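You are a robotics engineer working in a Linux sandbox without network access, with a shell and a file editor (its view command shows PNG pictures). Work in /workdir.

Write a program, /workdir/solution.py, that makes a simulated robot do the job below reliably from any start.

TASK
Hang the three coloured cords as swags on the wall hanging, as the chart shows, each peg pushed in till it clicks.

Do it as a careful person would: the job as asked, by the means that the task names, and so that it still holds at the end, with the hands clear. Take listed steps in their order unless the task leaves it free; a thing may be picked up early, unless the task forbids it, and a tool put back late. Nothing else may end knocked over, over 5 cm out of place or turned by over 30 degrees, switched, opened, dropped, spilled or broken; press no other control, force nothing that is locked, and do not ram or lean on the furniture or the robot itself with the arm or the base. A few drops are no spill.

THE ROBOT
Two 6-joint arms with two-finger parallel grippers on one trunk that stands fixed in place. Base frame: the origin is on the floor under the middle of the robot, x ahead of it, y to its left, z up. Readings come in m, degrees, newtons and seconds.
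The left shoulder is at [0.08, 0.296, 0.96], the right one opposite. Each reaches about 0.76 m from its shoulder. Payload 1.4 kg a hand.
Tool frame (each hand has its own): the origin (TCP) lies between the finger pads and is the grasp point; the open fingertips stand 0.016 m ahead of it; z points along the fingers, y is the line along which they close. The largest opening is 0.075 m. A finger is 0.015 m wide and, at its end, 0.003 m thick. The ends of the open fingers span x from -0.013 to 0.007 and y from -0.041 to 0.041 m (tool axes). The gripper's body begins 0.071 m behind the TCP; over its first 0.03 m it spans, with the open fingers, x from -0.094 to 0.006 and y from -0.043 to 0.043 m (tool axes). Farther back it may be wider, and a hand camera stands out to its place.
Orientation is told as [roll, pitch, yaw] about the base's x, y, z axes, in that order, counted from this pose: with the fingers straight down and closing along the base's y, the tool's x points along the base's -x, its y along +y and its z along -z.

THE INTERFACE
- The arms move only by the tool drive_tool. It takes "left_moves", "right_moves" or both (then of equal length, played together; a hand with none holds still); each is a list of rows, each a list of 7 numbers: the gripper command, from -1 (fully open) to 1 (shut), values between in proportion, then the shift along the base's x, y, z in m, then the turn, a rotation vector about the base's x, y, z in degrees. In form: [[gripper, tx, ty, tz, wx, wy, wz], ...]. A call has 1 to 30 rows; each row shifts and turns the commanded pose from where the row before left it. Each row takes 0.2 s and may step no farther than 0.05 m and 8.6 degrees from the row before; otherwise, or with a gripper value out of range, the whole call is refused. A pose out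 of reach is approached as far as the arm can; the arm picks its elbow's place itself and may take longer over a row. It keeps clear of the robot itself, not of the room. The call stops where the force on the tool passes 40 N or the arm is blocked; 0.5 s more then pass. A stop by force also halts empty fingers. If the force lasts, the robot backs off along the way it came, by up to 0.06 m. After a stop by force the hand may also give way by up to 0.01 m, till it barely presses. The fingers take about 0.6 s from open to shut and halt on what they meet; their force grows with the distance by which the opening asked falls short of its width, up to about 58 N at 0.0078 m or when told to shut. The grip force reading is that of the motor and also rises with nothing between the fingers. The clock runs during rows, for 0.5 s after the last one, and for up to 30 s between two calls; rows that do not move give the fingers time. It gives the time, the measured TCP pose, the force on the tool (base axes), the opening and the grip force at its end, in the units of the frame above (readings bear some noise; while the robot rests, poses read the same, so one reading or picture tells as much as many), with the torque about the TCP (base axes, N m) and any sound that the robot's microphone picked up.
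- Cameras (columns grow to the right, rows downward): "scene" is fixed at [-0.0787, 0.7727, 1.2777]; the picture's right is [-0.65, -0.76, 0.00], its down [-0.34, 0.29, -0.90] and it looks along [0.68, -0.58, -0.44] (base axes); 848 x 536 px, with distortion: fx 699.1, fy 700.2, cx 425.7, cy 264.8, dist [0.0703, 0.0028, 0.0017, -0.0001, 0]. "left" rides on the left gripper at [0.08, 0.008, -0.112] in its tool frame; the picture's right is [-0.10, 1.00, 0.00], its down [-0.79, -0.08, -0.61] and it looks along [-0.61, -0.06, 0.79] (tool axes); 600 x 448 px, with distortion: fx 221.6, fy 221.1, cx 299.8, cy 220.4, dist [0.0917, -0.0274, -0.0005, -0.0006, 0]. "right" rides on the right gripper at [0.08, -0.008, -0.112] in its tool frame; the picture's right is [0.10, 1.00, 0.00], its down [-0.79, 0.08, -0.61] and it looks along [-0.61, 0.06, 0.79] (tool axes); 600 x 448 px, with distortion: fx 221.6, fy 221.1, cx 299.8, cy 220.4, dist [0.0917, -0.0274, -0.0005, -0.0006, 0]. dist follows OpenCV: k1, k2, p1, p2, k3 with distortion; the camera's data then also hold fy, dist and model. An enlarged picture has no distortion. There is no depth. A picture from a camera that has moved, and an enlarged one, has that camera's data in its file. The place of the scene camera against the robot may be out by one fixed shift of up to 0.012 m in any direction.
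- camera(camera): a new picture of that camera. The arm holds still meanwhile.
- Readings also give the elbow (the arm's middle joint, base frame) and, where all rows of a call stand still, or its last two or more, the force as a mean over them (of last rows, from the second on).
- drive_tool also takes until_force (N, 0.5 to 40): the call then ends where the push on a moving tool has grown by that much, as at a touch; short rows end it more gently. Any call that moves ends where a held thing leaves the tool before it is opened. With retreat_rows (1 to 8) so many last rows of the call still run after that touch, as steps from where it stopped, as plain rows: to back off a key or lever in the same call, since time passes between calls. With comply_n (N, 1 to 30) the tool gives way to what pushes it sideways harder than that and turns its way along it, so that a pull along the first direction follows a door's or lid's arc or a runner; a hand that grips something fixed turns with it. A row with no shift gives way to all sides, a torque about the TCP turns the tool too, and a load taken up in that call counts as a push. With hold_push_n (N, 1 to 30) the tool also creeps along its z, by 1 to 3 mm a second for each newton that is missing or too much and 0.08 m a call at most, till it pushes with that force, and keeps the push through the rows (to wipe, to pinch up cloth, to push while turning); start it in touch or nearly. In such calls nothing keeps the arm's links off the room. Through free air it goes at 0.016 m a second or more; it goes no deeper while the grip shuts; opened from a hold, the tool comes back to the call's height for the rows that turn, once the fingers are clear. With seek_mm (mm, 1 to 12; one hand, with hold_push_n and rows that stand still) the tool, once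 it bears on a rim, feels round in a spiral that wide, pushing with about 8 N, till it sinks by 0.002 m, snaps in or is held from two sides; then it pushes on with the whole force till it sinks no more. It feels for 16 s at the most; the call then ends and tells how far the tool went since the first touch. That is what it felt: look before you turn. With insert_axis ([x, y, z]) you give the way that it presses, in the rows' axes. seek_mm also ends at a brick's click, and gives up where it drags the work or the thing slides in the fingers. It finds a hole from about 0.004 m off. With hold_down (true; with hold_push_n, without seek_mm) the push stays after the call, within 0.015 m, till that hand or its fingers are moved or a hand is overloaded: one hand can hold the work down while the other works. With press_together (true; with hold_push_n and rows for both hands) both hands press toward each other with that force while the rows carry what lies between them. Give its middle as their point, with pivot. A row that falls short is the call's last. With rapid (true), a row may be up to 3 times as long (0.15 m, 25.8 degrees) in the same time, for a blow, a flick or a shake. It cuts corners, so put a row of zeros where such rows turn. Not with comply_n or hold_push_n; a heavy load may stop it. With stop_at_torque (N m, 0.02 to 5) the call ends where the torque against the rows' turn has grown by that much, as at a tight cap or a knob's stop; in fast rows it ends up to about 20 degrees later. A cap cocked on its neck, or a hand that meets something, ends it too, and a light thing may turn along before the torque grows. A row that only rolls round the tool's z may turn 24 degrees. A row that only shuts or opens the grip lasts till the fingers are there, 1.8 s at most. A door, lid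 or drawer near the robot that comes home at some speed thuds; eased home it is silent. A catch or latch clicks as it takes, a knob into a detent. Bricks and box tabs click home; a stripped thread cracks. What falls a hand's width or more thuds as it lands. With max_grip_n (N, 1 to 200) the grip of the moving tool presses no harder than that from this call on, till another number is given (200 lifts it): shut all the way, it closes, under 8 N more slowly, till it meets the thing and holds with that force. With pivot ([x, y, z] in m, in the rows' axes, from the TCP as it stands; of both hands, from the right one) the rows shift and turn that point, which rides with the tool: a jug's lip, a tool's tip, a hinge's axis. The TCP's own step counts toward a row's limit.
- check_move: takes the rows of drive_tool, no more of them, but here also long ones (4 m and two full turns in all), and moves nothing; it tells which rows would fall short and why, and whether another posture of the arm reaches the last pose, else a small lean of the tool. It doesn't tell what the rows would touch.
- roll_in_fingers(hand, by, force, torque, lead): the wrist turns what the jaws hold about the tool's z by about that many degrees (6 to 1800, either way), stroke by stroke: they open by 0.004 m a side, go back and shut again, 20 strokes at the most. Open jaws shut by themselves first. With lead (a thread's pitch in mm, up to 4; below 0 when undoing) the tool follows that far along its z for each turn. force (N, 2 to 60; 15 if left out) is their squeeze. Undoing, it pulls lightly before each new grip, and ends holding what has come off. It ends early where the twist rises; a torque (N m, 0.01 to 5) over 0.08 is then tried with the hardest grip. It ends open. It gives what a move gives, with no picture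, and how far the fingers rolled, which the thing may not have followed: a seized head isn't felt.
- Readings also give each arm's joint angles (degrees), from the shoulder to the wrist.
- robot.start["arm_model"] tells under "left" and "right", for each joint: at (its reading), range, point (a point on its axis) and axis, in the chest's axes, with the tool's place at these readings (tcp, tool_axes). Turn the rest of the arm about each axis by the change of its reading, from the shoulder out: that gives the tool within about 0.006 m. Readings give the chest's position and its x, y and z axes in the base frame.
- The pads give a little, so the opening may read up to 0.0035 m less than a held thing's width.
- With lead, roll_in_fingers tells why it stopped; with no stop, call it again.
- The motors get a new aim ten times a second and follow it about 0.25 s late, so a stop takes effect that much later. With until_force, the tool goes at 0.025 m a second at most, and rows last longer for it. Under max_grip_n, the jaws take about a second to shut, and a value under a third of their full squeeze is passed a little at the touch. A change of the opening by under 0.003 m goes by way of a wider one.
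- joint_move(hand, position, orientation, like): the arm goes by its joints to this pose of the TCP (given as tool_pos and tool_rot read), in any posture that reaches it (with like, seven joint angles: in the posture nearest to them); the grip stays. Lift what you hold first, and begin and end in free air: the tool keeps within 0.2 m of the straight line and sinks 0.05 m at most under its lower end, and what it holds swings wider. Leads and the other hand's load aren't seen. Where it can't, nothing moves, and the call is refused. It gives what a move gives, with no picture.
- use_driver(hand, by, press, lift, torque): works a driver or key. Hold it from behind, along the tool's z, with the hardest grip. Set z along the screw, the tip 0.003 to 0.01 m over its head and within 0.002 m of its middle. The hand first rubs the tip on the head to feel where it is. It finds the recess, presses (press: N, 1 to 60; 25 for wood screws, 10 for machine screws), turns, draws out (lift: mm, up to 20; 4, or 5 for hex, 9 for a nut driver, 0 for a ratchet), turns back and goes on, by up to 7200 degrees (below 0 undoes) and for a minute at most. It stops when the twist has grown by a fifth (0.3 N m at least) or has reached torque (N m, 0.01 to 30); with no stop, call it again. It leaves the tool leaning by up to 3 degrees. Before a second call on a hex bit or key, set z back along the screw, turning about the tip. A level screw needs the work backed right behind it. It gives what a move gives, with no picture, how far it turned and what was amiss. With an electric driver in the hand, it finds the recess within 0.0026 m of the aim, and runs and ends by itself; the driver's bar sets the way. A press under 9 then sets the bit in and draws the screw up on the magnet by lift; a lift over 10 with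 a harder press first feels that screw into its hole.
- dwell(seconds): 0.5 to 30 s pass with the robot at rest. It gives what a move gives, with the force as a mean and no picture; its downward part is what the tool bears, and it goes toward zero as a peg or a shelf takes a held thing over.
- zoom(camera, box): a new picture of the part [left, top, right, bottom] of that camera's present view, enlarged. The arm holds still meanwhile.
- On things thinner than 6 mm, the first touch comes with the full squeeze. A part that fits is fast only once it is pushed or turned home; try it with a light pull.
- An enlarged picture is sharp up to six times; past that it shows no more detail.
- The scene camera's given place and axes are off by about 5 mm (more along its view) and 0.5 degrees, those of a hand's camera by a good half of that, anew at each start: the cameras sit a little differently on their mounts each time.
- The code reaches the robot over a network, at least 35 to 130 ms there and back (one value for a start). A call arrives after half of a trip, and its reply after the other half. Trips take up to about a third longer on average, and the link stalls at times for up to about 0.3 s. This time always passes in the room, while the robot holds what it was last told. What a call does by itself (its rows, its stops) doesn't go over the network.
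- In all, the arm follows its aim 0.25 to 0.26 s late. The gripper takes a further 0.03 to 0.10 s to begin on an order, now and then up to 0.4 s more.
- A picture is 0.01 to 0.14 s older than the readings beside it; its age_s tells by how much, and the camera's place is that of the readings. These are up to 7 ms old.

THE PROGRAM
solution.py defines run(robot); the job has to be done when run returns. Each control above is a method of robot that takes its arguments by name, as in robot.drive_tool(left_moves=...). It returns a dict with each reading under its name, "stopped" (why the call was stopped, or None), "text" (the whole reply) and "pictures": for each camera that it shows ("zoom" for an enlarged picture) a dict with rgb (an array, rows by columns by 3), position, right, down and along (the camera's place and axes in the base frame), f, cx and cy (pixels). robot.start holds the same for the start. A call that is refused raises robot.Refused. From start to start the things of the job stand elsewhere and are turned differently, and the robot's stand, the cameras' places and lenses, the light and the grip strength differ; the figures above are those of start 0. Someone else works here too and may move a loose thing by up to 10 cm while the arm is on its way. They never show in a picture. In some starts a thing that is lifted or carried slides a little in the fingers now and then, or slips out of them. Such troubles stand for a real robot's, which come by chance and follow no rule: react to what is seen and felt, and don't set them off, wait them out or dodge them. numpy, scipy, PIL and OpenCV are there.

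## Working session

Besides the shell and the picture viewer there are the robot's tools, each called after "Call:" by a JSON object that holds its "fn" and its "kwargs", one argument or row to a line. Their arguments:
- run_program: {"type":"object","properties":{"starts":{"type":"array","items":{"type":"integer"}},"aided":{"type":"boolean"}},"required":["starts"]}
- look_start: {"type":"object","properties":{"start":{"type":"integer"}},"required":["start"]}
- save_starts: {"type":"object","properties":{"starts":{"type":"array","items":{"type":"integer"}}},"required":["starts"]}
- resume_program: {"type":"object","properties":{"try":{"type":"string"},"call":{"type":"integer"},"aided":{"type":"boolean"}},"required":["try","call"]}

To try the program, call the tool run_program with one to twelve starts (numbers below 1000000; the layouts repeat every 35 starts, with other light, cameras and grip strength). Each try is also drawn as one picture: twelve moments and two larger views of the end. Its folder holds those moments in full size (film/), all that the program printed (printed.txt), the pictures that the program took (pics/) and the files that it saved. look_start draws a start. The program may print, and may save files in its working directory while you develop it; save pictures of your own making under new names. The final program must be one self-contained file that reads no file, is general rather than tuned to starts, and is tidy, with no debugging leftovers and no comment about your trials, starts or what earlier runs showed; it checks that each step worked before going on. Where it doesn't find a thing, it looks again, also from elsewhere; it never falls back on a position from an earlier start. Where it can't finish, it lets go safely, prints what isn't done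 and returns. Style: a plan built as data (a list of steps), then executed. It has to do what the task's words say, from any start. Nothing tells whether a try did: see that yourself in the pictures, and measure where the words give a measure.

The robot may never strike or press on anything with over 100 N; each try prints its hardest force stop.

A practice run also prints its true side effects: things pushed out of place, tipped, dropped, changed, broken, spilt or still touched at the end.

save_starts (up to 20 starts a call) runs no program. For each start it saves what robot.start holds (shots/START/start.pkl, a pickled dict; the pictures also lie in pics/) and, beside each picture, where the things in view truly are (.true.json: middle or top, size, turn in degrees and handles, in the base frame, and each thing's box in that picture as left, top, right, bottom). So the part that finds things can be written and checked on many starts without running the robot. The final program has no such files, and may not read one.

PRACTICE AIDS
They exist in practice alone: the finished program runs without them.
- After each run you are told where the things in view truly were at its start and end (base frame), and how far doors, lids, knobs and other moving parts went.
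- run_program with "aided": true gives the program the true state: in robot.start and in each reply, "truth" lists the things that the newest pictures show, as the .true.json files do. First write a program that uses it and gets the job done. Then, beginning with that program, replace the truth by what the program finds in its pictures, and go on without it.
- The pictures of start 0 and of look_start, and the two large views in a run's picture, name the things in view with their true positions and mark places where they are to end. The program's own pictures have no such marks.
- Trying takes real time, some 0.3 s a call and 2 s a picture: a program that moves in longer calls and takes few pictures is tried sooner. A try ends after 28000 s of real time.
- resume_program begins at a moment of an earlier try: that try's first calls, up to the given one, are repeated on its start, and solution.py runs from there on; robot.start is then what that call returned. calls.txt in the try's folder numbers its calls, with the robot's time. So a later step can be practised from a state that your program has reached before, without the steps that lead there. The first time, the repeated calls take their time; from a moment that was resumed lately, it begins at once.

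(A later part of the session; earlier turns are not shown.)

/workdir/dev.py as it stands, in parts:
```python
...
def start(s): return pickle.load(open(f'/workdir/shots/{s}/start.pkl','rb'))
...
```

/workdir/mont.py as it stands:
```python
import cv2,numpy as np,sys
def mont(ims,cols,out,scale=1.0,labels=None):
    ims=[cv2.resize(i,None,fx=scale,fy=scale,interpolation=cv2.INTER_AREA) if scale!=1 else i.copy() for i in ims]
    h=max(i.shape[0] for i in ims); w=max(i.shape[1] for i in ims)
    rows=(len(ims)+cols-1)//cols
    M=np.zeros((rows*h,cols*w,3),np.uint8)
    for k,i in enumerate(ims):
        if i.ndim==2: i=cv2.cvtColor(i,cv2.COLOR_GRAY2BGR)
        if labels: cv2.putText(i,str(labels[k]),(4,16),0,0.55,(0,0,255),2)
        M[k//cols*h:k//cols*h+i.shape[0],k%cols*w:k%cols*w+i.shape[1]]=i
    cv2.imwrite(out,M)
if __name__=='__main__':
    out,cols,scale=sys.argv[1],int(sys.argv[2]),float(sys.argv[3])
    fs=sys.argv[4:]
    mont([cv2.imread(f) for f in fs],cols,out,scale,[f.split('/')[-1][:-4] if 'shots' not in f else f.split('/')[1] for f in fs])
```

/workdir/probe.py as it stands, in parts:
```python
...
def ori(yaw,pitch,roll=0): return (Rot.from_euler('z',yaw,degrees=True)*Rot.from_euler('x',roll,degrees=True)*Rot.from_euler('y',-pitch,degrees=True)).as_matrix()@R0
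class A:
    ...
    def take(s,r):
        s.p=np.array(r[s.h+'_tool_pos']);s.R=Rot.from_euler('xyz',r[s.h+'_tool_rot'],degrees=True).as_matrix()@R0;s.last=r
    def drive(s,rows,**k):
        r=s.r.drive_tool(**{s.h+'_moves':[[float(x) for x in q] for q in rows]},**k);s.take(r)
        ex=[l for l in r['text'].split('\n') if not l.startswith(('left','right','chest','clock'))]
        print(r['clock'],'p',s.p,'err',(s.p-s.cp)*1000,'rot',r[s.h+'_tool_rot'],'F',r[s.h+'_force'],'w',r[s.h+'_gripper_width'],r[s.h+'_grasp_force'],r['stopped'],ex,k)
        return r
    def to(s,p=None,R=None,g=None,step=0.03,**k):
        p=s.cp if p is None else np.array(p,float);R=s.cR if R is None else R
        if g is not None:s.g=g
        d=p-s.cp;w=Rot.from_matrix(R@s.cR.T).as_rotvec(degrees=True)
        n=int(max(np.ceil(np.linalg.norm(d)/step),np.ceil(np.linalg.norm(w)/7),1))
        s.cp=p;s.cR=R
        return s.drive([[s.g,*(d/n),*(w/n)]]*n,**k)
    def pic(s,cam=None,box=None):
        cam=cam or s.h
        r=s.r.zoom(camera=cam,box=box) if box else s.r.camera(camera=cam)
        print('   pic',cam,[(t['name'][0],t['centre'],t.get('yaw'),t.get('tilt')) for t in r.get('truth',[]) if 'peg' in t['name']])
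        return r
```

Call:
{"fn": "run_program", "kwargs": {
  "starts": [0],
  "aided": true
}}

```text
start 0: the program ran to its end; ended at 20 s after 25 calls; force stops 0; side effects: swag orange a is still touched; picture: runs/005_start0/film.png
truly, at the start (base frame, m): orange swag cord middle [0.477, 0.506, 0.725]; orange cord peg middle [0.55, 0.543, 0.73], turned -94.0 degrees; orange cord peg middle [0.544, 0.459, 0.73], turned -94.0 degrees; green cord peg middle [0.751, -0.062, 0.73], turned -108.0 degrees; green cord peg middle [0.725, -0.141, 0.73], turned -109.0 degrees; yellow swag cord middle [0.566, -0.117, 0.724]; yellow cord peg middle [0.635, -0.201, 0.73], turned -103.0 degrees; brown kit mailer left front ear middle [0.423, -0.466, 0.721], turned to -0.0 degrees (shut 90.0, open 0.0); brown kit mailer front wall middle [0.422, -0.58, 0.721], turned to 0.0 degrees (shut 90.0, open 0.0); brown kit mailer left wall top middle [0.505, -0.425, 0.721], turned to 0.0 degrees (shut 90.0, open 0.0); brown kit mailer left inner wall middle [0.505, -0.393, 0.721], turned to 0.0 degrees (shut 90.0, open 0.0); brown kit mailer left outer wall middle [0.505, -0.457, 0.721], turned to -0.0 degrees (shut 90.0, open 0.0); brown kit mailer middle [0.505, -0.58, 0.721], turned -90.0 degrees; brown kit mailer left back ear middle [0.587, -0.466, 0.721], turned to 0.0 degrees (shut 90.0, open 0.0); bead tin middle [0.585, -0.31, 0.73], turned -90.0 degrees; brown kit mailer right front ear middle [0.423, -0.694, 0.721], turned to -0.0 degrees (shut 90.0, open 0.0)
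truly, at the end (base frame, m): orange swag cord middle [0.427, 0.391, 0.759]; orange cord peg middle [0.482, 0.374, 0.814], turned -91.0 degrees; orange cord peg middle [0.489, 0.455, 0.731], turned 119.0 degrees; green cord peg middle [0.751, -0.062, 0.73], turned -108.0 degrees; green cord peg middle [0.725, -0.141, 0.73], turned -109.0 degrees; yellow swag cord middle [0.566, -0.117, 0.724]; yellow cord peg middle [0.635, -0.201, 0.73], turned -103.0 degrees; swag chart middle [0.765, 0.322, 0.822], turned -96.0 degrees; brown kit mailer left front ear middle [0.423, -0.466, 0.721], turned to -0.0 degrees (shut 90.0, open 0.0); brown kit mailer front wall middle [0.422, -0.58, 0.721], turned to 0.0 degrees (shut 90.0, open 0.0); brown kit mailer left wall top middle [0.505, -0.425, 0.721], turned to 0.0 degrees (shut 90.0, open 0.0); brown kit mailer left inner wall middle [0.505, -0.393, 0.721], turned to 0.0 degrees (shut 90.0, open 0.0); brown kit mailer left outer wall middle [0.505, -0.457, 0.721], turned to -0.0 degrees (shut 90.0, open 0.0); brown kit mailer middle [0.505, -0.58, 0.721], turned -90.0 degrees; brown kit mailer left back ear middle [0.587, -0.466, 0.721], turned to 0.0 degrees (shut 90.0, open 0.0); bead tin middle [0.585, -0.31, 0.73], turned -90.0 degrees
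truly, parts that move: brown kit mailer left front ear turns from 90 (shut) to 0 (open) degrees: -0 at the start, -0 to -0 on the way, -0 at the end; brown kit mailer front wall turns from 90 (shut) to 0 (open) degrees: 0 at the start, 0 to 0 on the way, 0 at the end; brown kit mailer left wall top turns from 90 (shut) to 0 (open) degrees: 0 at the start, 0 to 0 on the way, 0 at the end; brown kit mailer left inner wall turns from 90 (shut) to 0 (open) degrees: 0 at the start, 0 to 0 on the way, 0 at the end; brown kit mailer left outer wall turns from 90 (shut) to 0 (open) degrees: -0 at the start, -0 to -0 on the way, -0 at the end; brown kit mailer left back ear turns from 90 (shut) to 0 (open) degrees: 0 at the start, 0 to 0 on the way, 0 at the end; brown kit mailer right front ear turns from 90 (shut) to 0 (open) degrees: -0 at the start, -0 to -0 on the way, -0 at the end
0.459, 0.73], -94.0, 90), ('g', [0.751, -0.062, 0.73], -108.0, 90), ('g', [0.725, -0.141, 0.73], -109.0, 90), ('y', [0.635, -0.201, 0.73], -103.0, 90)]
11.0 p [0.5386 0.5457 0.7393] err [0.6 1.7 4.3] rot [0.2, -30.4, -4.0] F [0.7, -0.3, 2.1] w 0.0199 58.5 None [] {}
   pic left [('o', [0.55, 0.547, 0.73], -95.0, 90), ('o', [0.544, 0.459, 0.73], -94.0, 90), ('g', [0.751, -0.062, 0.73], -108.0, 90), ('g', [0.725, -0.141, 0.73], -109.0, 90), ('y', [0.635, -0.201, 0.73], -103.0, 90)]
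12.8 p [0.5359 0.5433 0.8086] err [-2.1 -0.7 -6.4] rot [-0.4, -29.6, -3.7] F [0.3, 0.8, 0.0] w 0.0199 58.3 None [] {}
   pic left [('o', [0.547, 0.546, 0.799], -95.0, 89), ('o', [0.542, 0.448, 0.732], -112.0, 91), ('g', [0.751, -0.062, 0.73], -108.0, 90), ('g', [0.725, -0.141, 0.73], -109.0, 90), ('y', [0.635, -0.201, 0.73], -103.0, 90)]
   pic scene [('o', [0.547, 0.546, 0.799], -95.0, 89), ('o', [0.542, 0.448, 0.731], -113.0, 90), ('g', [0.751, -0.062, 0.73], -108.0, 90), ('g', [0.725, -0.141, 0.73], -109.0, 90), ('y', [0.635, -0.201, 0.73], -103.0, 90)]
15.1 p [0.4305 0.5185 0.8174] err [ 0.5 -1.5 -2.6] rot [0.0, -29.5, -0.2] F [2.8, 1.0, -1.1] w 0.0199 58.3 None [] {}
   pic scene [('o', [0.443, 0.52, 0.808], -91.0, 89), ('o', [0.495, 0.46, 0.73], -84.0, 90), ('g', [0.751, -0.062, 0.73], -108.0, 90), ('g', [0.725, -0.141, 0.73], -109.0, 90), ('y', [0.635, -0.201, 0.73], -103.0, 90)]
18.0 p [0.4296 0.3724 0.8186] err [-0.4  2.4 -1.4] rot [-0.1, -29.8, 0.1] F [0.0, 0.5, 0.3] w 0.0199 57.9 None [] {}
   pic scene [('o', [0.442, 0.374, 0.812], -91.0, 90), ('o', [0.49, 0.455, 0.73], 123.0, 90), ('g', [0.751, -0.062, 0.73], -108.0, 90), ('g', [0.725, -0.141, 0.73], -109.0, 90), ('y', [0.635, -0.201, 0.73], -103.0, 90)]
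19.3 p [0.4688 0.3718 0.8199] err [-1.2  1.8 -0.1] rot [0.1, -30.4, 0.0] F [-2.0, 0.0, 0.2] w 0.0199 57.9 None [] {}
   pic scene [('o', [0.482, 0.374, 0.814], -91.0, 90), ('o', [0.489, 0.454, 0.732], 67.0, 95), ('g', [0.751, -0.062, 0.73], -108.0, 90), ('g', [0.725, -0.141, 0.73], -109.0, 90), ('y', [0.635, -0.201, 0.73], -103.0, 90)]
   pic left [('o', [0.482, 0.374, 0.814], -91.0, 90), ('o', [0.489, 0.455, 0.731], 50.0, 93), ('g', [0.751, -0.062, 0.73], -108.0, 90), ('g', [0.725, -0.141, 0.73], -109.0, 90), ('y', [0.635, -0.201, 0.73], -103.0, 90)]
   pic left [('o', [0.482, 0.374, 0.814], -91.0, 90), ('o', [0.489, 0.455, 0.731], 63.0, 90), ('g', [0.751, -0.062, 0.73], -108.0, 90), ('g', [0.725, -0.141, 0.73], -109.0, 90), ('y', [0.635, -0.201, 0.73], -103.0, 90)]
```

```bash
cd /workdir; d=$(ls -d runs/* | tail -1); cat $d/printed.txt; python3 mont.py v/a.png 4 0.75 $(ls $d/pics/*.png | grep -v /000_)
```

```text
2.0 p [0.442  0.1997 0.8742] err [ 2.  -0.3  4.2] rot [-0.4, -30.3, 0.1] F [1.0, 0.2, 1.5] w 0.075 0.0 None [] {}
   pic left [('o', [0.55, 0.543, 0.73], -94.0, 90), ('o', [0.544, 0.459, 0.73], -94.0, 90), ('g', [0.751, -0.062, 0.73], -108.0, 90), ('g', [0.725, -0.141, 0.73], -109.0, 90), ('y', [0.635, -0.201, 0.73], -103.0, 90)]
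   pic left [('o', [0.55, 0.543, 0.73], -94.0, 90), ('o', [0.544, 0.459, 0.73], -94.0, 90), ('g', [0.751, -0.062, 0.73], -108.0, 90), ('g', [0.725, -0.141, 0.73], -109.0, 90), ('y', [0.67, -0.071, 0.73], -100.0, 90), ('y', [0.635, -0.201, 0.73], -103.0, 90)]
4.5 p [0.4402 0.449  0.8709] err [ 0.2 -1.   0.9] rot [0.3, -30.2, -0.2] F [-1.5, -2.0, 0.2] w 0.075 0.1 None [] {}
6.0 p [0.5182 0.5423 0.7968] err [ 0.2 -1.7  1.8] rot [0.1, -29.9, -3.7] F [-2.9, -2.9, 0.4] w 0.049 0.0 None [] {}
   pic left [('o', [0.55, 0.543, 0.73], -94.0, 90), ('o', [0.544, 0.459, 0.73], -94.0, 90), ('g', [0.751, -0.062, 0.73], -108.0, 90), ('g', [0.725, -0.141, 0.73], -109.0, 90), ('y', [0.635, -0.201, 0.73], -103.0, 90)]
7.7 p [0.536  0.5446 0.7571] err [-2.   0.6  2.1] rot [-0.3, -29.8, -3.8] F [-2.4, -1.6, 0.4] w 0.049 0.1 None [] {}
   pic left [('o', [0.55, 0.543, 0.73], -94.0, 90), ('o', [0.544, 0.459, 0.73], -94.0, 90), ('g', [0.751, -0.062, 0.73], -108.0, 90), ('g', [0.725, -0.141, 0.73], -109.0, 90), ('y', [0.635, -0.201, 0.73], -103.0, 90)]
   pic scene [('o', [0.55, 0.543, 0.73], -94.0, 90), ('o', [0.544, 0.459, 0.73], -94.0, 90), ('g', [0.751, -0.062, 0.73], -108.0, 90), ('g', [0.725, -0.141, 0.73], -109.0, 90), ('y', [0.635, -0.201, 0.73], -103.0, 90)]
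9.4 p [0.5388 0.5459 0.7404] err [0.8 1.9 5.4] rot [0.3, -30.5, -4.1] F [0.4, 0.3, 1.5] w 0.049 0.1 None [] {}
   pic left [('o', [0.55, 0.543, 0.73], -94.0, 90), ('o', [0.544, 0.459, 0.73], -94.0, 90), ('g', [0.751, -0.062, 0.73], -108.0, 90), ('g', [0.725, -0.141, 0.73], -109.0, 90), ('y', [0.635, -0.201, 0.73], -103.0, 90)]
   pic scene [('o', [0.55, 0.543, 0.73], -94.0, 90), ('o', [0.544, 0.459, 0.73], -94.0, 90), ('g', [0.751, -0.062, 0.73], -108.0, 90), ('g', [0.725, -0.141, 0.73], -109.0, 90), ('y', [0.635, -0.201, 0.73], -103.0, 90)]
11.0 p [0.5386 0.5457 0.7393] err [0.6 1.7 4.3] rot [0.2, -30.4, -4.0] F [0.7, -0.3, 2.1] w 0.0199 58.5 None [] {}
   pic left [('o', [0.55, 0.547, 0.73], -95.0, 90), ('o', [0.544, 0.459, 0.73], -94.0, 90), ('g', [0.751, -0.062, 0.73], -108.0, 90), ('g', [0.725, -0.141, 0.73], -109.0, 90), ('y', [0.635, -0.201, 0.73], -103.0, 90)]
12.8 p [0.5359 0.5433 0.8086] err [-2.1 -0.7 -6.4] rot [-0.4, -29.6, -3.7] F [0.3, 0.8, 0.0] w 0.0199 58.3 None [] {}
   pic left [('o', [0.547, 0.546, 0.799], -95.0, 89), ('o', [0.542, 0.448, 0.732], -112.0, 91), ('g', [0.751, -0.062, 0.73], -108.0, 90), ('g', [0.725, -0.141, 0.73], -109.0, 90), ('y', [0.635, -0.201, 0.73], -103.0, 90)]
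   pic scene [('o', [0.547, 0.546, 0.799], -95.0, 89), ('o', [0.542, 0.448, 0.731], -113.0, 90), ('g', [0.751, -0.062, 0.73], -108.0, 90), ('g', [0.725, -0.141, 0.73], -109.0, 90), ('y', [0.635, -0.201, 0.73], -103.0, 90)]
15.1 p [0.4305 0.5185 0.8174] err [ 0.5 -1.5 -2.6] rot [0.0, -29.5, -0.2] F [2.8, 1.0, -1.1] w 0.0199 58.3 None [] {}
   pic scene [('o', [0.443, 0.52, 0.808], -91.0, 89), ('o', [0.495, 0.46, 0.73], -84.0, 90), ('g', [0.751, -0.062, 0.73], -108.0, 90), ('g', [0.725, -0.141, 0.73], -109.0, 90), ('y', [0.635, -0.201, 0.73], -103.0, 90)]
18.0 p [0.4296 0.3724 0.8186] err [-0.4  2.4 -1.4] rot [-0.1, -29.8, 0.1] F [0.0, 0.5, 0.3] w 0.0199 57.9 None [] {}
   pic scene [('o', [0.442, 0.374, 0.812], -91.0, 90), ('o', [0.49, 0.455, 0.73], 123.0, 90), ('g', [0.751, -0.062, 0.73], -108.0, 90), ('g', [0.725, -0.141, 0.73], -109.0, 90), ('y', [0.635, -0.201, 0.73], -103.0, 90)]
19.3 p [0.4688 0.3718 0.8199] err [-1.2  1.8 -0.1] rot [0.1, -30.4, 0.0] F [-2.0, 0.0, 0.2] w 0.0199 57.9 None [] {}
   pic scene [('o', [0.482, 0.374, 0.814], -91.0, 90), ('o', [0.489, 0.454, 0.732], 67.0, 95), ('g', [0.751, -0.062, 0.73], -108.0, 90), ('g', [0.725, -0.141, 0.73], -109.0, 90), ('y', [0.635, -0.201, 0.73], -103.0, 90)]
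   pic left [('o', [0.482, 0.374, 0.814], -91.0, 90), ('o', [0.489, 0.455, 0.731], 50.0, 93), ('g', [0.751, -0.062, 0.73], -108.0, 90), ('g', [0.725, -0.141, 0.73], -109.0, 90), ('y', [0.635, -0.201, 0.73], -103.0, 90)]
   pic left [('o', [0.482, 0.374, 0.814], -91.0, 90), ('o', [0.489, 0.455, 0.731], 63.0, 90), ('g', [0.751, -0.062, 0.73], -108.0, 90), ('g', [0.725, -0.141, 0.73], -109.0, 90), ('y', [0.635, -0.201, 0.73], -103.0, 90)]
```

View /workdir/v/a.png

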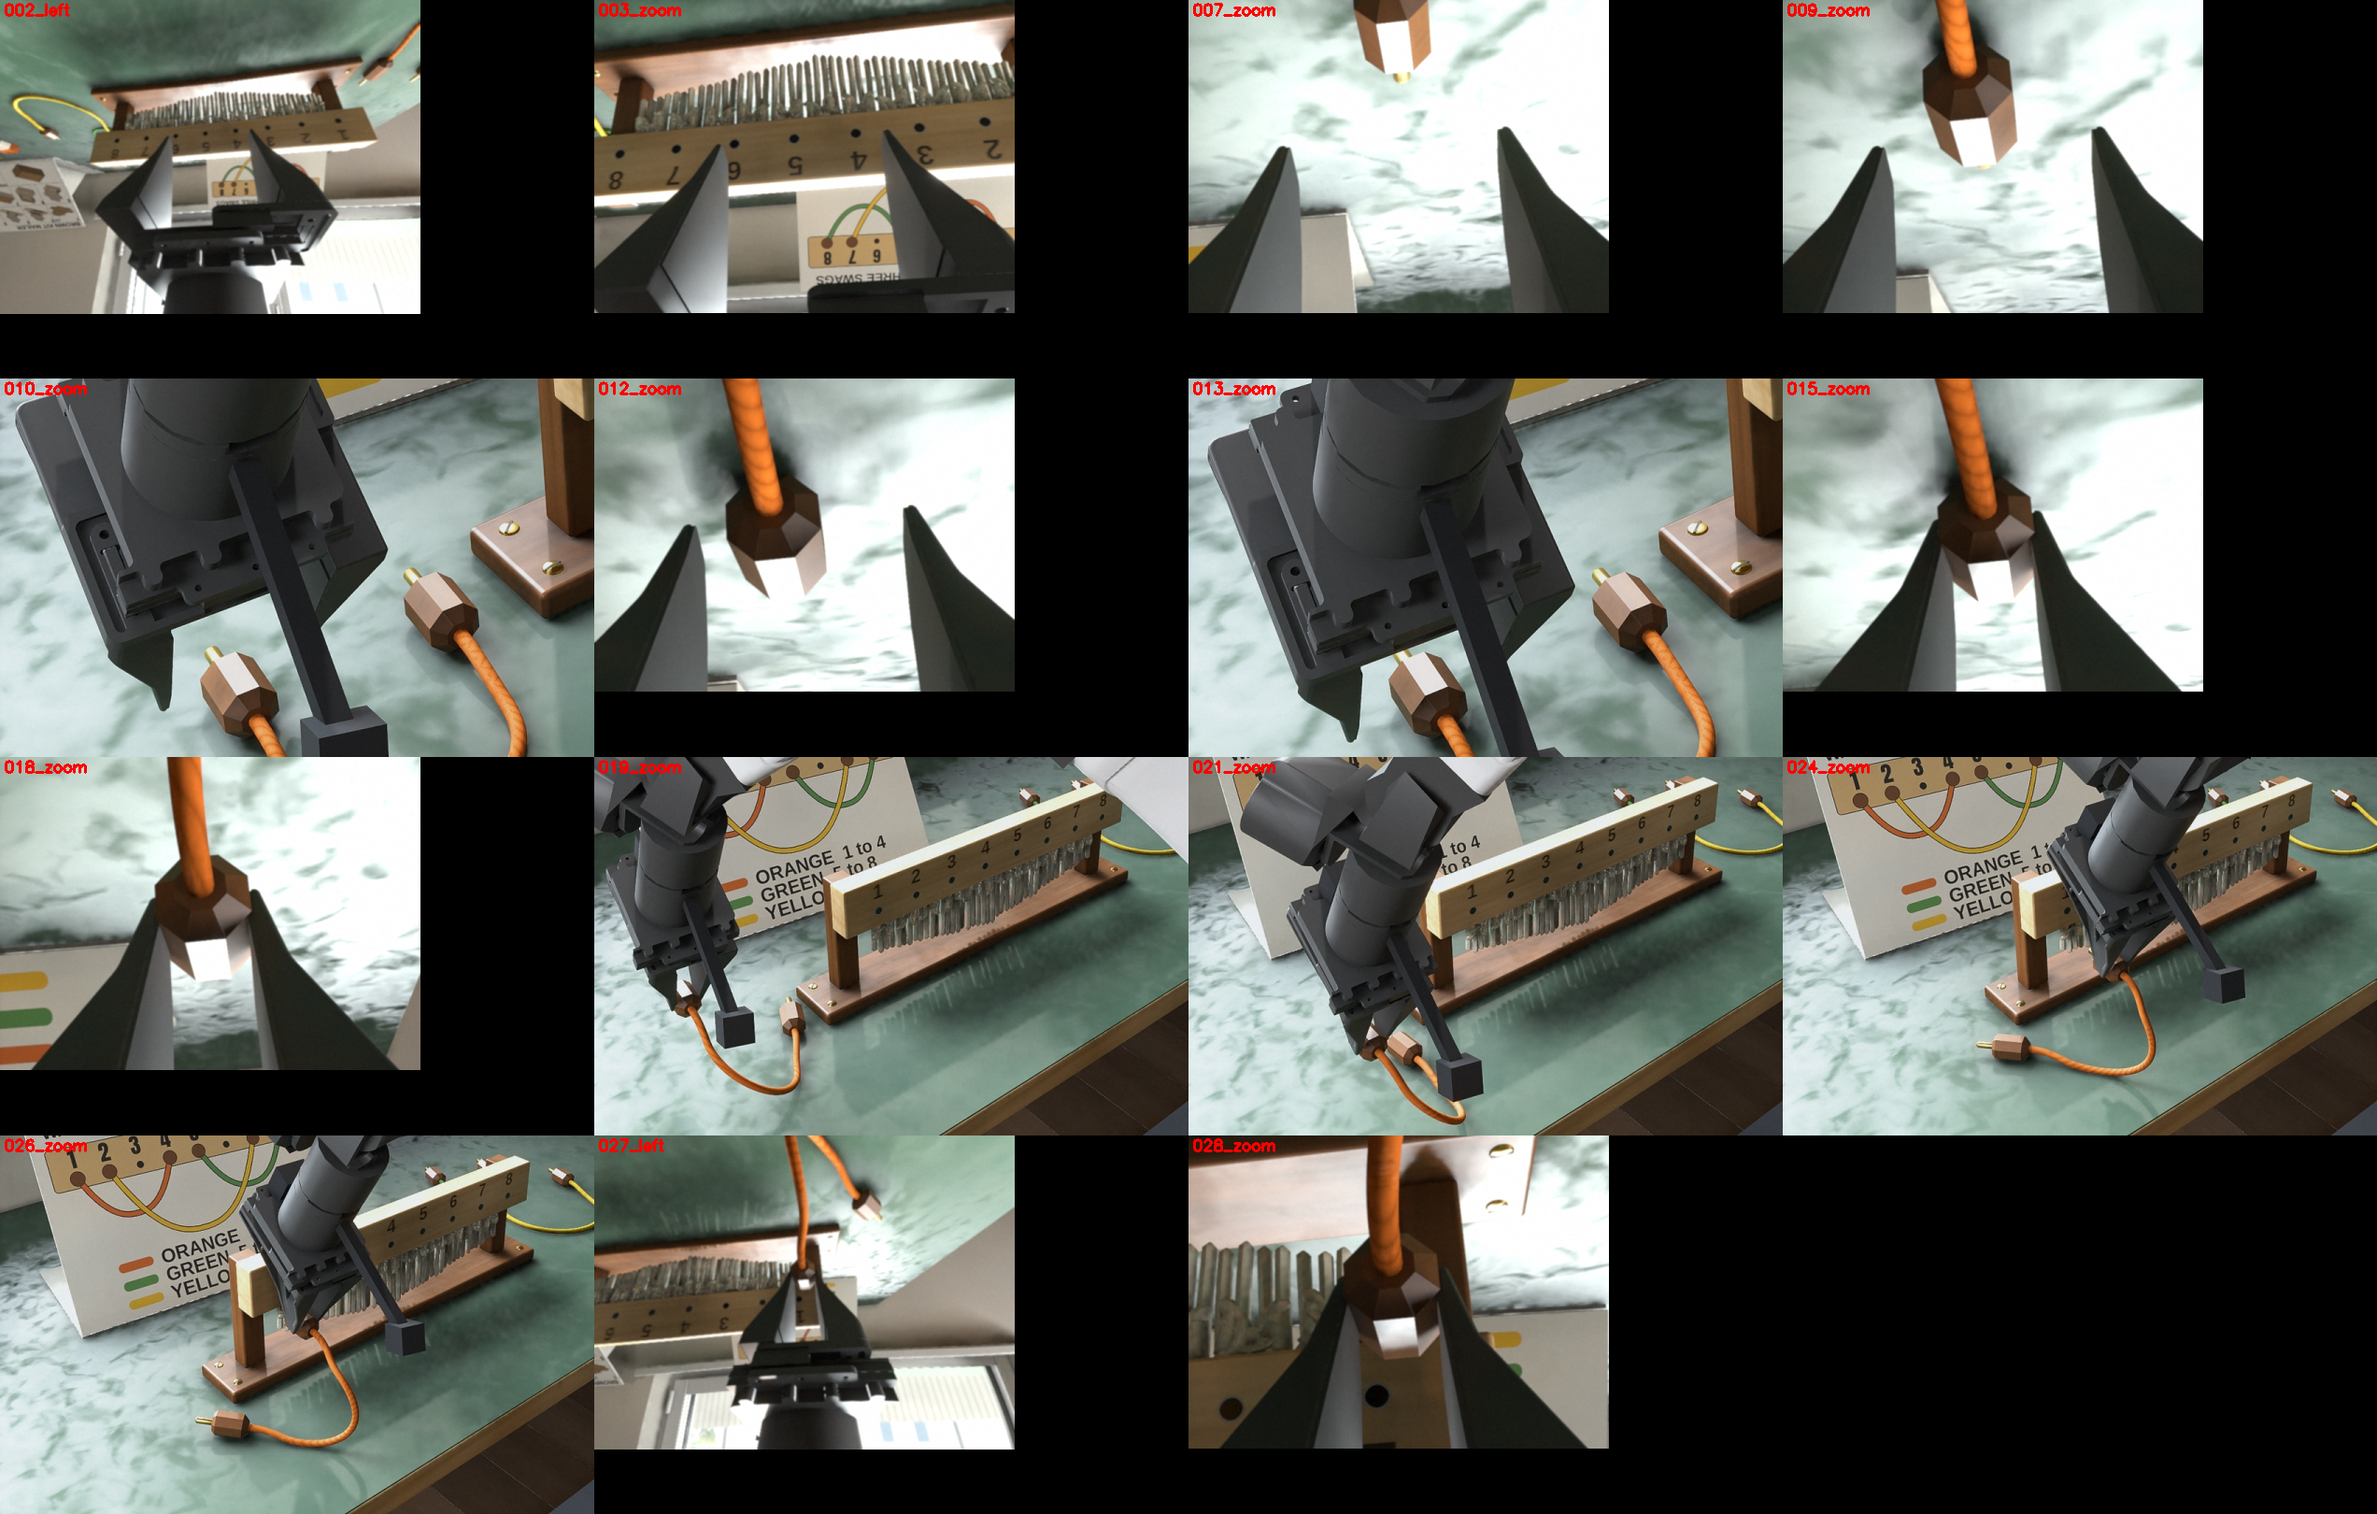

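```bash
cd /workdir; cat >> probe.py <<'E'
import builtins
_f=open('log.txt','a')
def print(*a,**k): builtins.print(*a,file=_f,flush=True)
E
sed -i "s/if 'peg' in t\['name'\]\]/if 'orange cord peg' in t['name']]/" probe.py
cat > solution.py <<'E'
import sys; sys.path.insert(0,'/workdir')
from probe import *
def run(robot):
    a=A(robot,'left',1); a.cp=np.array([0.47,0.37,0.82]); a.cR=ori(0,30)
    b=A(robot,'right',-1)
    Z=[225,140,375,252]; S=[300,290,440,380]
    b.to([0.40,0.0,0.9],ori(60,30)); b.to([0.47,0.16,0.83],ori(75,45)); b.pic(); b.pic(box=[250,130,350,205])
    a.to([0.48,0.369,0.828],step=0.004);a.pic(box=Z);a.pic(box=[50,100,400,361]); b.pic(box=[250,130,350,205])
    r=a.drive([[1,0,0,0,0,0,0]]*10,hold_push_n=15,seek_mm=5,insert_axis=[1,0,0]); print(r['text'])
    a.pic(box=Z); b.pic(box=[250,130,350,205]);a.pic('scene',S)
    r=a.drive([[1,0,0,0,0,0,0]]*3)
    r=a.drive([[0,0,0,0,0,0,0]]*1)
    r=a.drive([[0,-0.005,0,0.008,0,0,0]]*6)
    a.pic(box=Z); b.pic(box=[250,130,350,205]);a.pic('scene',S)
E
cat > last.sh <<'E'
#!/bin/bash
d=$(ls -d runs/* | tail -1); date; cut -c1-${3:-260} $d/log.txt; python3 mont.py v/a.png ${1:-4} ${2:-0.6} $(ls $d/pics/*.png | grep -v /000_)
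E
chmod +x last.sh
python3 - <<'E'
import re
s=open('/workdir/mont.py').read()
s=s.replace("mont([cv2.imread(f) for f in fs]","ims=[cv2.imread(f) for f in fs]\n    if 'shots' not in fs[0]: ims=[cv2.resize(i,None,fx=min(600/i.shape[1],448/i.shape[0]),fy=min(600/i.shape[1],448/i.shape[0]),interpolation=cv2.INTER_AREA) for i in ims]\n    mont(ims")
open('/workdir/mont.py','w').write(s)
E
```

```text
(no output)
```

Call:
{"fn": "resume_program", "kwargs": {
  "try": "005_start0",
  "call": 25,
  "aided": true
}}

```text
start 0: the program ran to its end; ended at 40 s after 18 calls; force stops 0; side effects: none; picture: runs/006_start0/film.png
truly, at the start (base frame, m): orange swag cord middle [0.477, 0.506, 0.725]; orange cord peg middle [0.55, 0.543, 0.73], turned -94.0 degrees; orange cord peg middle [0.544, 0.459, 0.73], turned -94.0 degrees; green cord peg middle [0.751, -0.062, 0.73], turned -108.0 degrees; green cord peg middle [0.725, -0.141, 0.73], turned -109.0 degrees; yellow swag cord middle [0.566, -0.117, 0.724]; yellow cord peg middle [0.635, -0.201, 0.73], turned -103.0 degrees; brown kit mailer left front ear middle [0.423, -0.466, 0.721], turned to -0.0 degrees (shut 90.0, open 0.0); brown kit mailer front wall middle [0.422, -0.58, 0.721], turned to 0.0 degrees (shut 90.0, open 0.0); brown kit mailer left wall top middle [0.505, -0.425, 0.721], turned to 0.0 degrees (shut 90.0, open 0.0); brown kit mailer left inner wall middle [0.505, -0.393, 0.721], turned to 0.0 degrees (shut 90.0, open 0.0); brown kit mailer left outer wall middle [0.505, -0.457, 0.721], turned to -0.0 degrees (shut 90.0, open 0.0); brown kit mailer middle [0.505, -0.58, 0.721], turned -90.0 degrees; brown kit mailer left back ear middle [0.587, -0.466, 0.721],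 turned to 0.0 degrees (shut 90.0, open 0.0); bead tin middle [0.585, -0.31, 0.73], turned -90.0 degrees; brown kit mailer right front ear middle [0.423, -0.694, 0.721], turned to -0.0 degrees (shut 90.0, open 0.0)
truly, at the end (base frame, m): orange swag cord middle [0.44, 0.39, 0.728]; orange cord peg middle [0.503, 0.397, 0.734], turned 136.0 degrees; orange cord peg middle [0.501, 0.44, 0.73], turned 101.0 degrees; green cord peg middle [0.751, -0.062, 0.73], turned -108.0 degrees; yellow swag cord middle [0.566, -0.117, 0.724]; yellow cord peg middle [0.635, -0.201, 0.73], turned -103.0 degrees; swag chart middle [0.765, 0.322, 0.822], turned -96.0 degrees
truly, parts that move: brown kit mailer left front ear turns from 90 (shut) to 0 (open) degrees: -0 at the start, -0 to -0 on the way, -0 at the end; brown kit mailer front wall turns from 90 (shut) to 0 (open) degrees: 0 at the start, 0 to 0 on the way, 0 at the end; brown kit mailer left wall top turns from 90 (shut) to 0 (open) degrees: 0 at the start, 0 to 0 on the way, 0 at the end; brown kit mailer left inner wall turns from 90 (shut) to 0 (open) degrees: 0 at the start, 0 to 0 on the way, 0 at the end; brown kit mailer left outer wall turns from 90 (shut) to 0 (open) degrees: -0 at the start, -0 to -0 on the way, -0 at the end; brown kit mailer left back ear turns from 90 (shut) to 0 (open) degrees: 0 at the start, 0 to 0 on the way, 0 at the end; brown kit mailer right front ear turns from 90 (shut) to 0 (open) degrees: -0 at the start, -0 to -0 on the way, -0 at the end
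```

```bash
cd /workdir; ./last.sh 4 0.7 | grep -v '^right\|^chest'
```

```text
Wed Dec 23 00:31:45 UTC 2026
23.3 p [ 0.4004 -0.0018  0.9015] err [ 0.4 -1.8  1.5] rot [0.1, -30.0, 59.4] F [1.8, 1.5, 0.8] w 0.075 0.1 None [] {}
25.3 p [0.4711 0.1558 0.8317] err [ 1.1 -4.2  1.7] rot [0.3, -44.6, 74.2] F [0.7, 0.9, 0.1] w 0.075 0.0 None [] {}
   pic right [('o', [0.482, 0.374, 0.814], -91.0, 90), ('o', [0.488, 0.456, 0.73], 125.0, 90)]
   pic right [('o', [0.482, 0.374, 0.814], -91.0, 90), ('o', [0.488, 0.456, 0.73], 125.0, 90)]
26.8 p [0.4783 0.3707 0.8279] err [-1.7  1.7 -0.1] rot [0.0, -30.2, 0.0] F [-1.9, 0.1, -0.3] w 0.0199 57.9 None [] {}
   pic left [('o', [0.491, 0.373, 0.821], -91.0, 90), ('o', [0.489, 0.457, 0.731], 59.0, 90)]
   pic left [('o', [0.491, 0.373, 0.821], -91.0, 90), ('o', [0.489, 0.457, 0.73], 140.0, 90)]
   pic right [('o', [0.491, 0.373, 0.821], -91.0, 90), ('o', [0.489, 0.457, 0.73], 140.0, 90)]
35.9 p [0.4816 0.3695 0.8151] err [  1.6   0.5 -12.9] rot [-0.7, -19.9, 0.9] F [-0.6, 0.2, 0.2] w 0.0196 57.8 stopped in row 10 (left hand): it sank and bears again, or is held from two sides; the commanded pose is now the measured one ['the left tool went sin
clock: 35.9
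left_tool_pos: [0.4816, 0.3695, 0.8151]
left_tool_rot: [-0.7, -19.9, 0.9]
left_force: [-0.6, 0.2, 0.2]
left_mean force: [-9.13, -0.13, 2.35]
left_ft_torque: [0.02, 0.04, 0.04]
left_gripper_width: 0.0196
left_grasp_force: 57.8
left_joint angles: [-10.0, 33.9, 0.0, 99.0, 27.5, 86.2, -8.5]
left_elbow: [0.225, 0.3289, 1.1789]
left joints allow a turn about the tool's z of: [110.0, -130.0]
the left tool went since the first touch: [0.0024, -0.001, -0.0071]
stopped in row 10 (left hand): it sank and bears again, or is held from two sides; the commanded pose is now the measured one
   pic left [('o', [0.494, 0.372, 0.805], -90.0, 80), ('o', [0.489, 0.457, 0.73], 137.0, 90)]
   pic right [('o', [0.496, 0.372, 0.805], -90.0, 81), ('o', [0.489, 0.457, 0.73], 137.0, 90)]
   pic scene [('o', [0.496, 0.372, 0.805], -90.0, 81), ('o', [0.489, 0.457, 0.73], 137.0, 90)]
37.2 p [0.487  0.3705 0.8159] err [  7.    1.5 -12.1] rot [-0.6, -21.2, 0.9] F [-0.7, -0.4, -0.4] w 0.0196 57.9 None [] {}
38.2 p [0.4881 0.3705 0.816 ] err [  8.1   1.5 -12. ] rot [-0.6, -21.5, 0.9] F [-0.1, 0.1, 1.4] w 0.0378 0.0 None [] {}
40.0 p [0.4638 0.369  0.8633] err [-16.2   0.   35.3] rot [-0.6, -22.4, 1.0] F [0.7, -0.8, -1.4] w 0.0378 0.0 None [] {}
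   pic left [('o', [0.503, 0.397, 0.734], 136.0, 101), ('o', [0.501, 0.44, 0.73], 101.0, 90)]
   pic right [('o', [0.503, 0.397, 0.734], 136.0, 101), ('o', [0.501, 0.44, 0.73], 101.0, 90)]
   pic scene [('o', [0.503, 0.397, 0.734], 136.0, 101), ('o', [0.501, 0.44, 0.73], 101.0, 90)]
```

View /workdir/v/a.png

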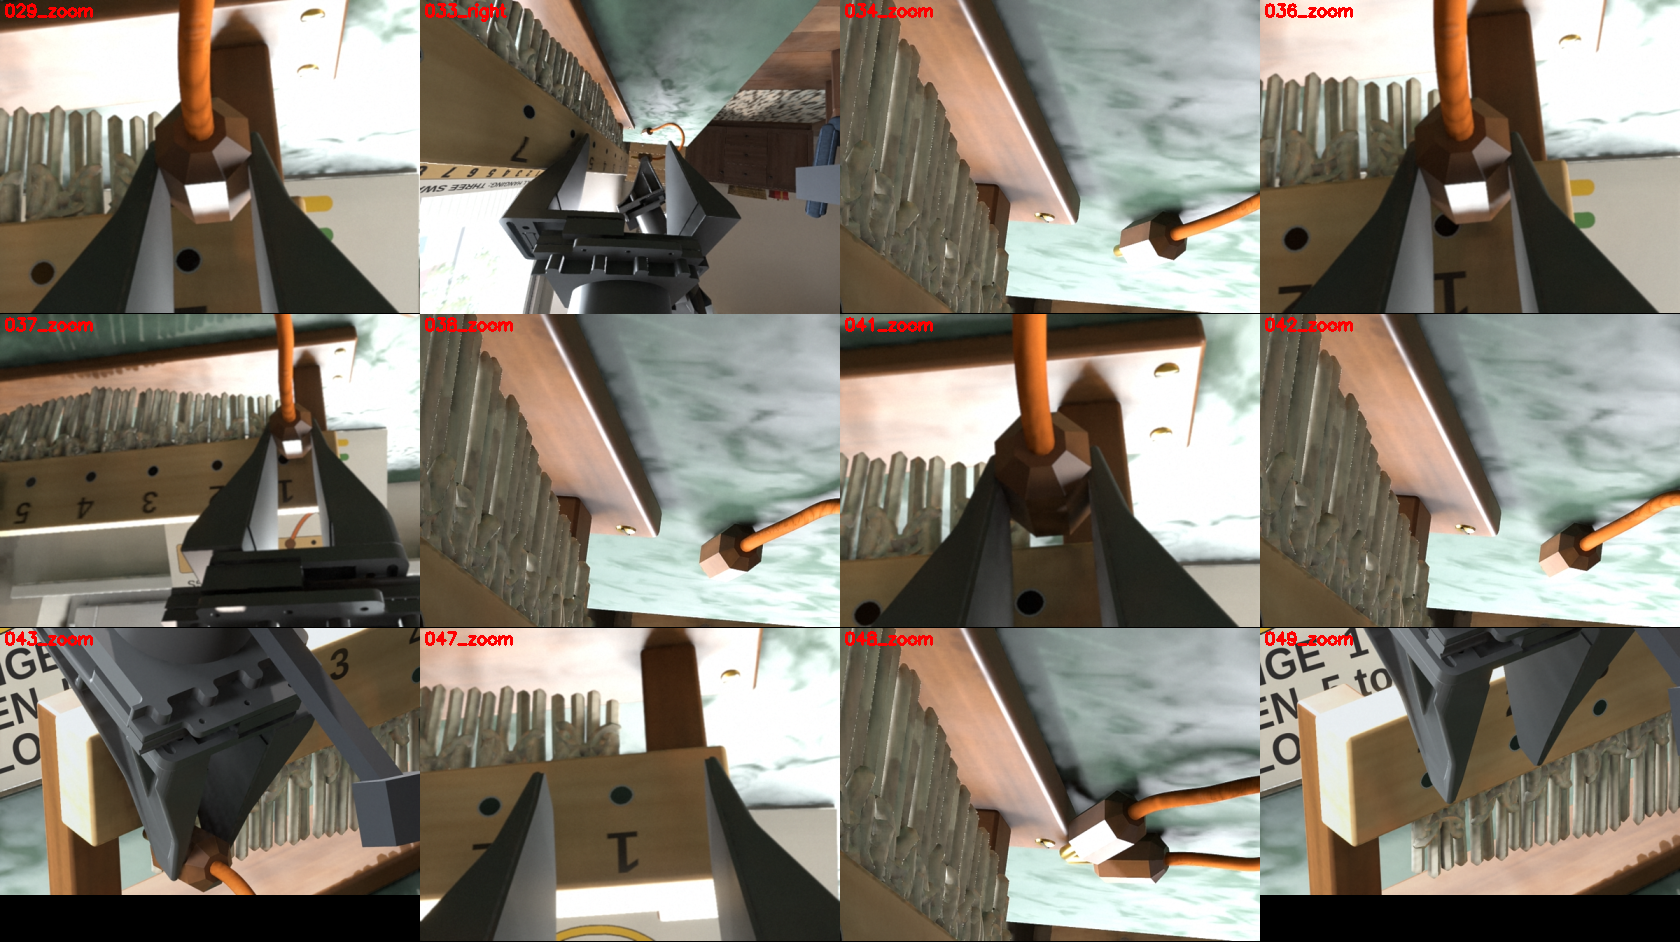

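```bash
cd /workdir; mkdir -p src; cat > kin.py <<'E'
import numpy as np, cv2
def spin(v): return cv2.Rodrigues(np.asarray(v,float))[0]
def unspin(R): return cv2.Rodrigues(np.asarray(R,float))[0].ravel()
class Kin:
    def __init__(s,start,h):
        m=start['arm_model'][h]; s.keep=[i for i,a in enumerate(m['axis']) if np.linalg.norm(a)>.5]
        c=np.array(start['chest position'])
        s.at=np.radians(m['at'])[s.keep]; s.rng=np.radians(m['range'])[s.keep]
        s.pt=np.array(m['point'])[s.keep]+c; s.ax=np.array(m['axis'])[s.keep]; s.ax/=np.linalg.norm(s.ax,axis=1)[:,None]
        s.p=np.array(m['tcp'])+c; u,_,v=np.linalg.svd(np.array(m['tool_axes']).T); s.R=u@v
    def fk(s,q):
        R=np.eye(3);t=np.zeros(3);P=[];A=[]
        for p,a,d in zip(s.pt,s.ax,q-s.at):
            P.append(R@p+t);A.append(R@a);S=spin(a*d);t=t+R@(p-S@p);R=R@S
        p=R@s.p+t;A=np.array(A)
        return p,R@s.R,np.vstack([np.cross(A,p-np.array(P)).T,A.T])
    def ik(s,p,R,q):
        for i in range(40):
            a,B,J=s.fk(q);e=np.r_[p-a,unspin(R@B.T)]
            if np.abs(e).max()<2e-5: return q
            d=np.linalg.solve(J.T@J+1e-5*np.eye(6),J.T@e); q=np.clip(q+d*min(1,.4/np.abs(d).max()),*s.rng.T)
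        return None
E
cat > solution.py <<'E'
import sys; sys.path.insert(0,'/workdir')
from probe import *
from kin import *
def run(robot):
    a=A(robot,'left',1); k=Kin(robot.start,'left'); L=[]
    def log(tag):
        q=np.radians(a.last['left_joint angles'])[k.keep]
        L.append(dict(tag=tag,q=q,qc=k.ik(a.cp,a.cR,q),qp=k.ik(a.p,a.R,q),F=a.last['left_force'],T=a.last['left_ft_torque'],p=a.p,fk=k.fk(q)[0],J=k.fk(q)[2]))
        return L[-1]
    a.to([0.44,0.3,0.86],ori(0,40)); q0=log('go')['qc']
    a.drive([[1,0,0,0,0,0,0]]*10); log('rest')
    a.take(robot.dwell(seconds=3)); log('dwell')
    sg=np.array([1,1,1,1,1,1.])
    for d in [.2,.4,.6,.8,1.0,1.3,1.6,2,1.8,1.6,1.4,1.2,1,.8,.6,.3,0,-2,2,-2]:
        p,R,_=k.fk(q0+np.radians(d)*sg); a.to(p,R); log(d)
    a.to([0.49,0.3,0.84],ori(0,40)); log('near')
    for x in np.arange(0.50,0.56,0.008):
        a.to([x,0.3,0.84]); log('push')
    a.drive([[1,0,0,0,0,0,0]]*10); log('rest')
    a.to([0.47,0.3,0.84]); log('back')
    pickle.dump(L,open('L.pkl','wb'))
E
cat > an.py <<'E'
import pickle,glob,numpy as np
np.set_printoptions(precision=2,suppress=True,linewidth=200,floatmode='fixed',sign=' ')
L=pickle.load(open(sorted(glob.glob('runs/*/L.pkl'))[-1],'rb'))
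for l in L: print(str(l['tag']).ljust(5),np.degrees(l['qc']-l['qp']),l['J'].T@np.r_[l['F'],l['T']],l['F'],np.abs(l['fk']-l['p']).max().round(4), l['p'].tolist())
E
```

```text
(no output)
```

Call:
{"fn": "run_program", "kwargs": {
  "starts": [0]
}}

```text
start 0: the program ran to its end; ended at 36 s after 34 calls; force stops 0; side effects: none; picture: runs/007_start0/film.png
truly, at the start (base frame, m): orange swag cord middle [0.477, 0.506, 0.725]; orange cord peg middle [0.55, 0.543, 0.73], turned -94.0 degrees; orange cord peg middle [0.544, 0.459, 0.73], turned -94.0 degrees; green cord peg middle [0.751, -0.062, 0.73], turned -108.0 degrees; green cord peg middle [0.725, -0.141, 0.73], turned -109.0 degrees; yellow swag cord middle [0.566, -0.117, 0.724]; yellow cord peg middle [0.635, -0.201, 0.73], turned -103.0 degrees; brown kit mailer left front ear middle [0.423, -0.466, 0.721], turned to -0.0 degrees (shut 90.0, open 0.0); brown kit mailer front wall middle [0.422, -0.58, 0.721], turned to 0.0 degrees (shut 90.0, open 0.0); brown kit mailer left wall top middle [0.505, -0.425, 0.721], turned to 0.0 degrees (shut 90.0, open 0.0); brown kit mailer left inner wall middle [0.505, -0.393, 0.721], turned to 0.0 degrees (shut 90.0, open 0.0); brown kit mailer left outer wall middle [0.505, -0.457, 0.721], turned to -0.0 degrees (shut 90.0, open 0.0); brown kit mailer middle [0.505, -0.58, 0.721], turned -90.0 degrees; brown kit mailer left back ear middle [0.587, -0.466, 0.721], turned to 0.0 degrees (shut 90.0, open 0.0); bead tin middle [0.585, -0.31, 0.73], turned -90.0 degrees; brown kit mailer right front ear middle [0.423, -0.694, 0.721], turned to -0.0 degrees (shut 90.0, open 0.0)
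truly, at the end (base frame, m): orange swag cord middle [0.477, 0.506, 0.725]; orange cord peg middle [0.55, 0.543, 0.73], turned -94.0 degrees; orange cord peg middle [0.544, 0.459, 0.73], turned -94.0 degrees; green cord peg middle [0.725, -0.141, 0.73], turned -109.0 degrees; yellow swag cord middle [0.566, -0.117, 0.724]; yellow cord peg middle [0.635, -0.201, 0.73], turned -103.0 degrees; swag chart middle [0.765, 0.322, 0.822], turned -96.0 degrees; brown kit mailer left front ear middle [0.423, -0.466, 0.721], turned to -0.0 degrees (shut 90.0, open 0.0); brown kit mailer front wall middle [0.422, -0.58, 0.721], turned to 0.0 degrees (shut 90.0, open 0.0); brown kit mailer left wall top middle [0.505, -0.425, 0.721], turned to 0.0 degrees (shut 90.0, open 0.0); brown kit mailer left inner wall middle [0.505, -0.393, 0.721], turned to 0.0 degrees (shut 90.0, open 0.0); brown kit mailer left outer wall middle [0.505, -0.457, 0.721], turned to -0.0 degrees (shut 90.0, open 0.0); brown kit mailer middle [0.505, -0.58, 0.721], turned -90.0 degrees; brown kit mailer left back ear middle [0.587, -0.466, 0.721], turned to 0.0 degrees (shut 90.0, open 0.0); bead tin middle [0.585, -0.31, 0.73], turned -90.0 degrees; brown kit mailer right front ear middle [0.423, -0.694, 0.721], turned to -0.0 degrees (shut 90.0, open 0.0)
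truly, parts that move: brown kit mailer left front ear turns from 90 (shut) to 0 (open) degrees: -0 at the start, -0 to -0 on the way, -0 at the end; brown kit mailer front wall turns from 90 (shut) to 0 (open) degrees: 0 at the start, 0 to 0 on the way, 0 at the end; brown kit mailer left wall top turns from 90 (shut) to 0 (open) degrees: 0 at the start, 0 to 0 on the way, 0 at the end; brown kit mailer left inner wall turns from 90 (shut) to 0 (open) degrees: 0 at the start, 0 to 0 on the way, 0 at the end; brown kit mailer left outer wall turns from 90 (shut) to 0 (open) degrees: -0 at the start, -0 to -0 on the way, -0 at the end; brown kit mailer left back ear turns from 90 (shut) to 0 (open) degrees: 0 at the start, 0 to 0 on the way, 0 at the end; brown kit mailer right front ear turns from 90 (shut) to 0 (open) degrees: -0 at the start, -0 to -0 on the way, -0 at the end
```

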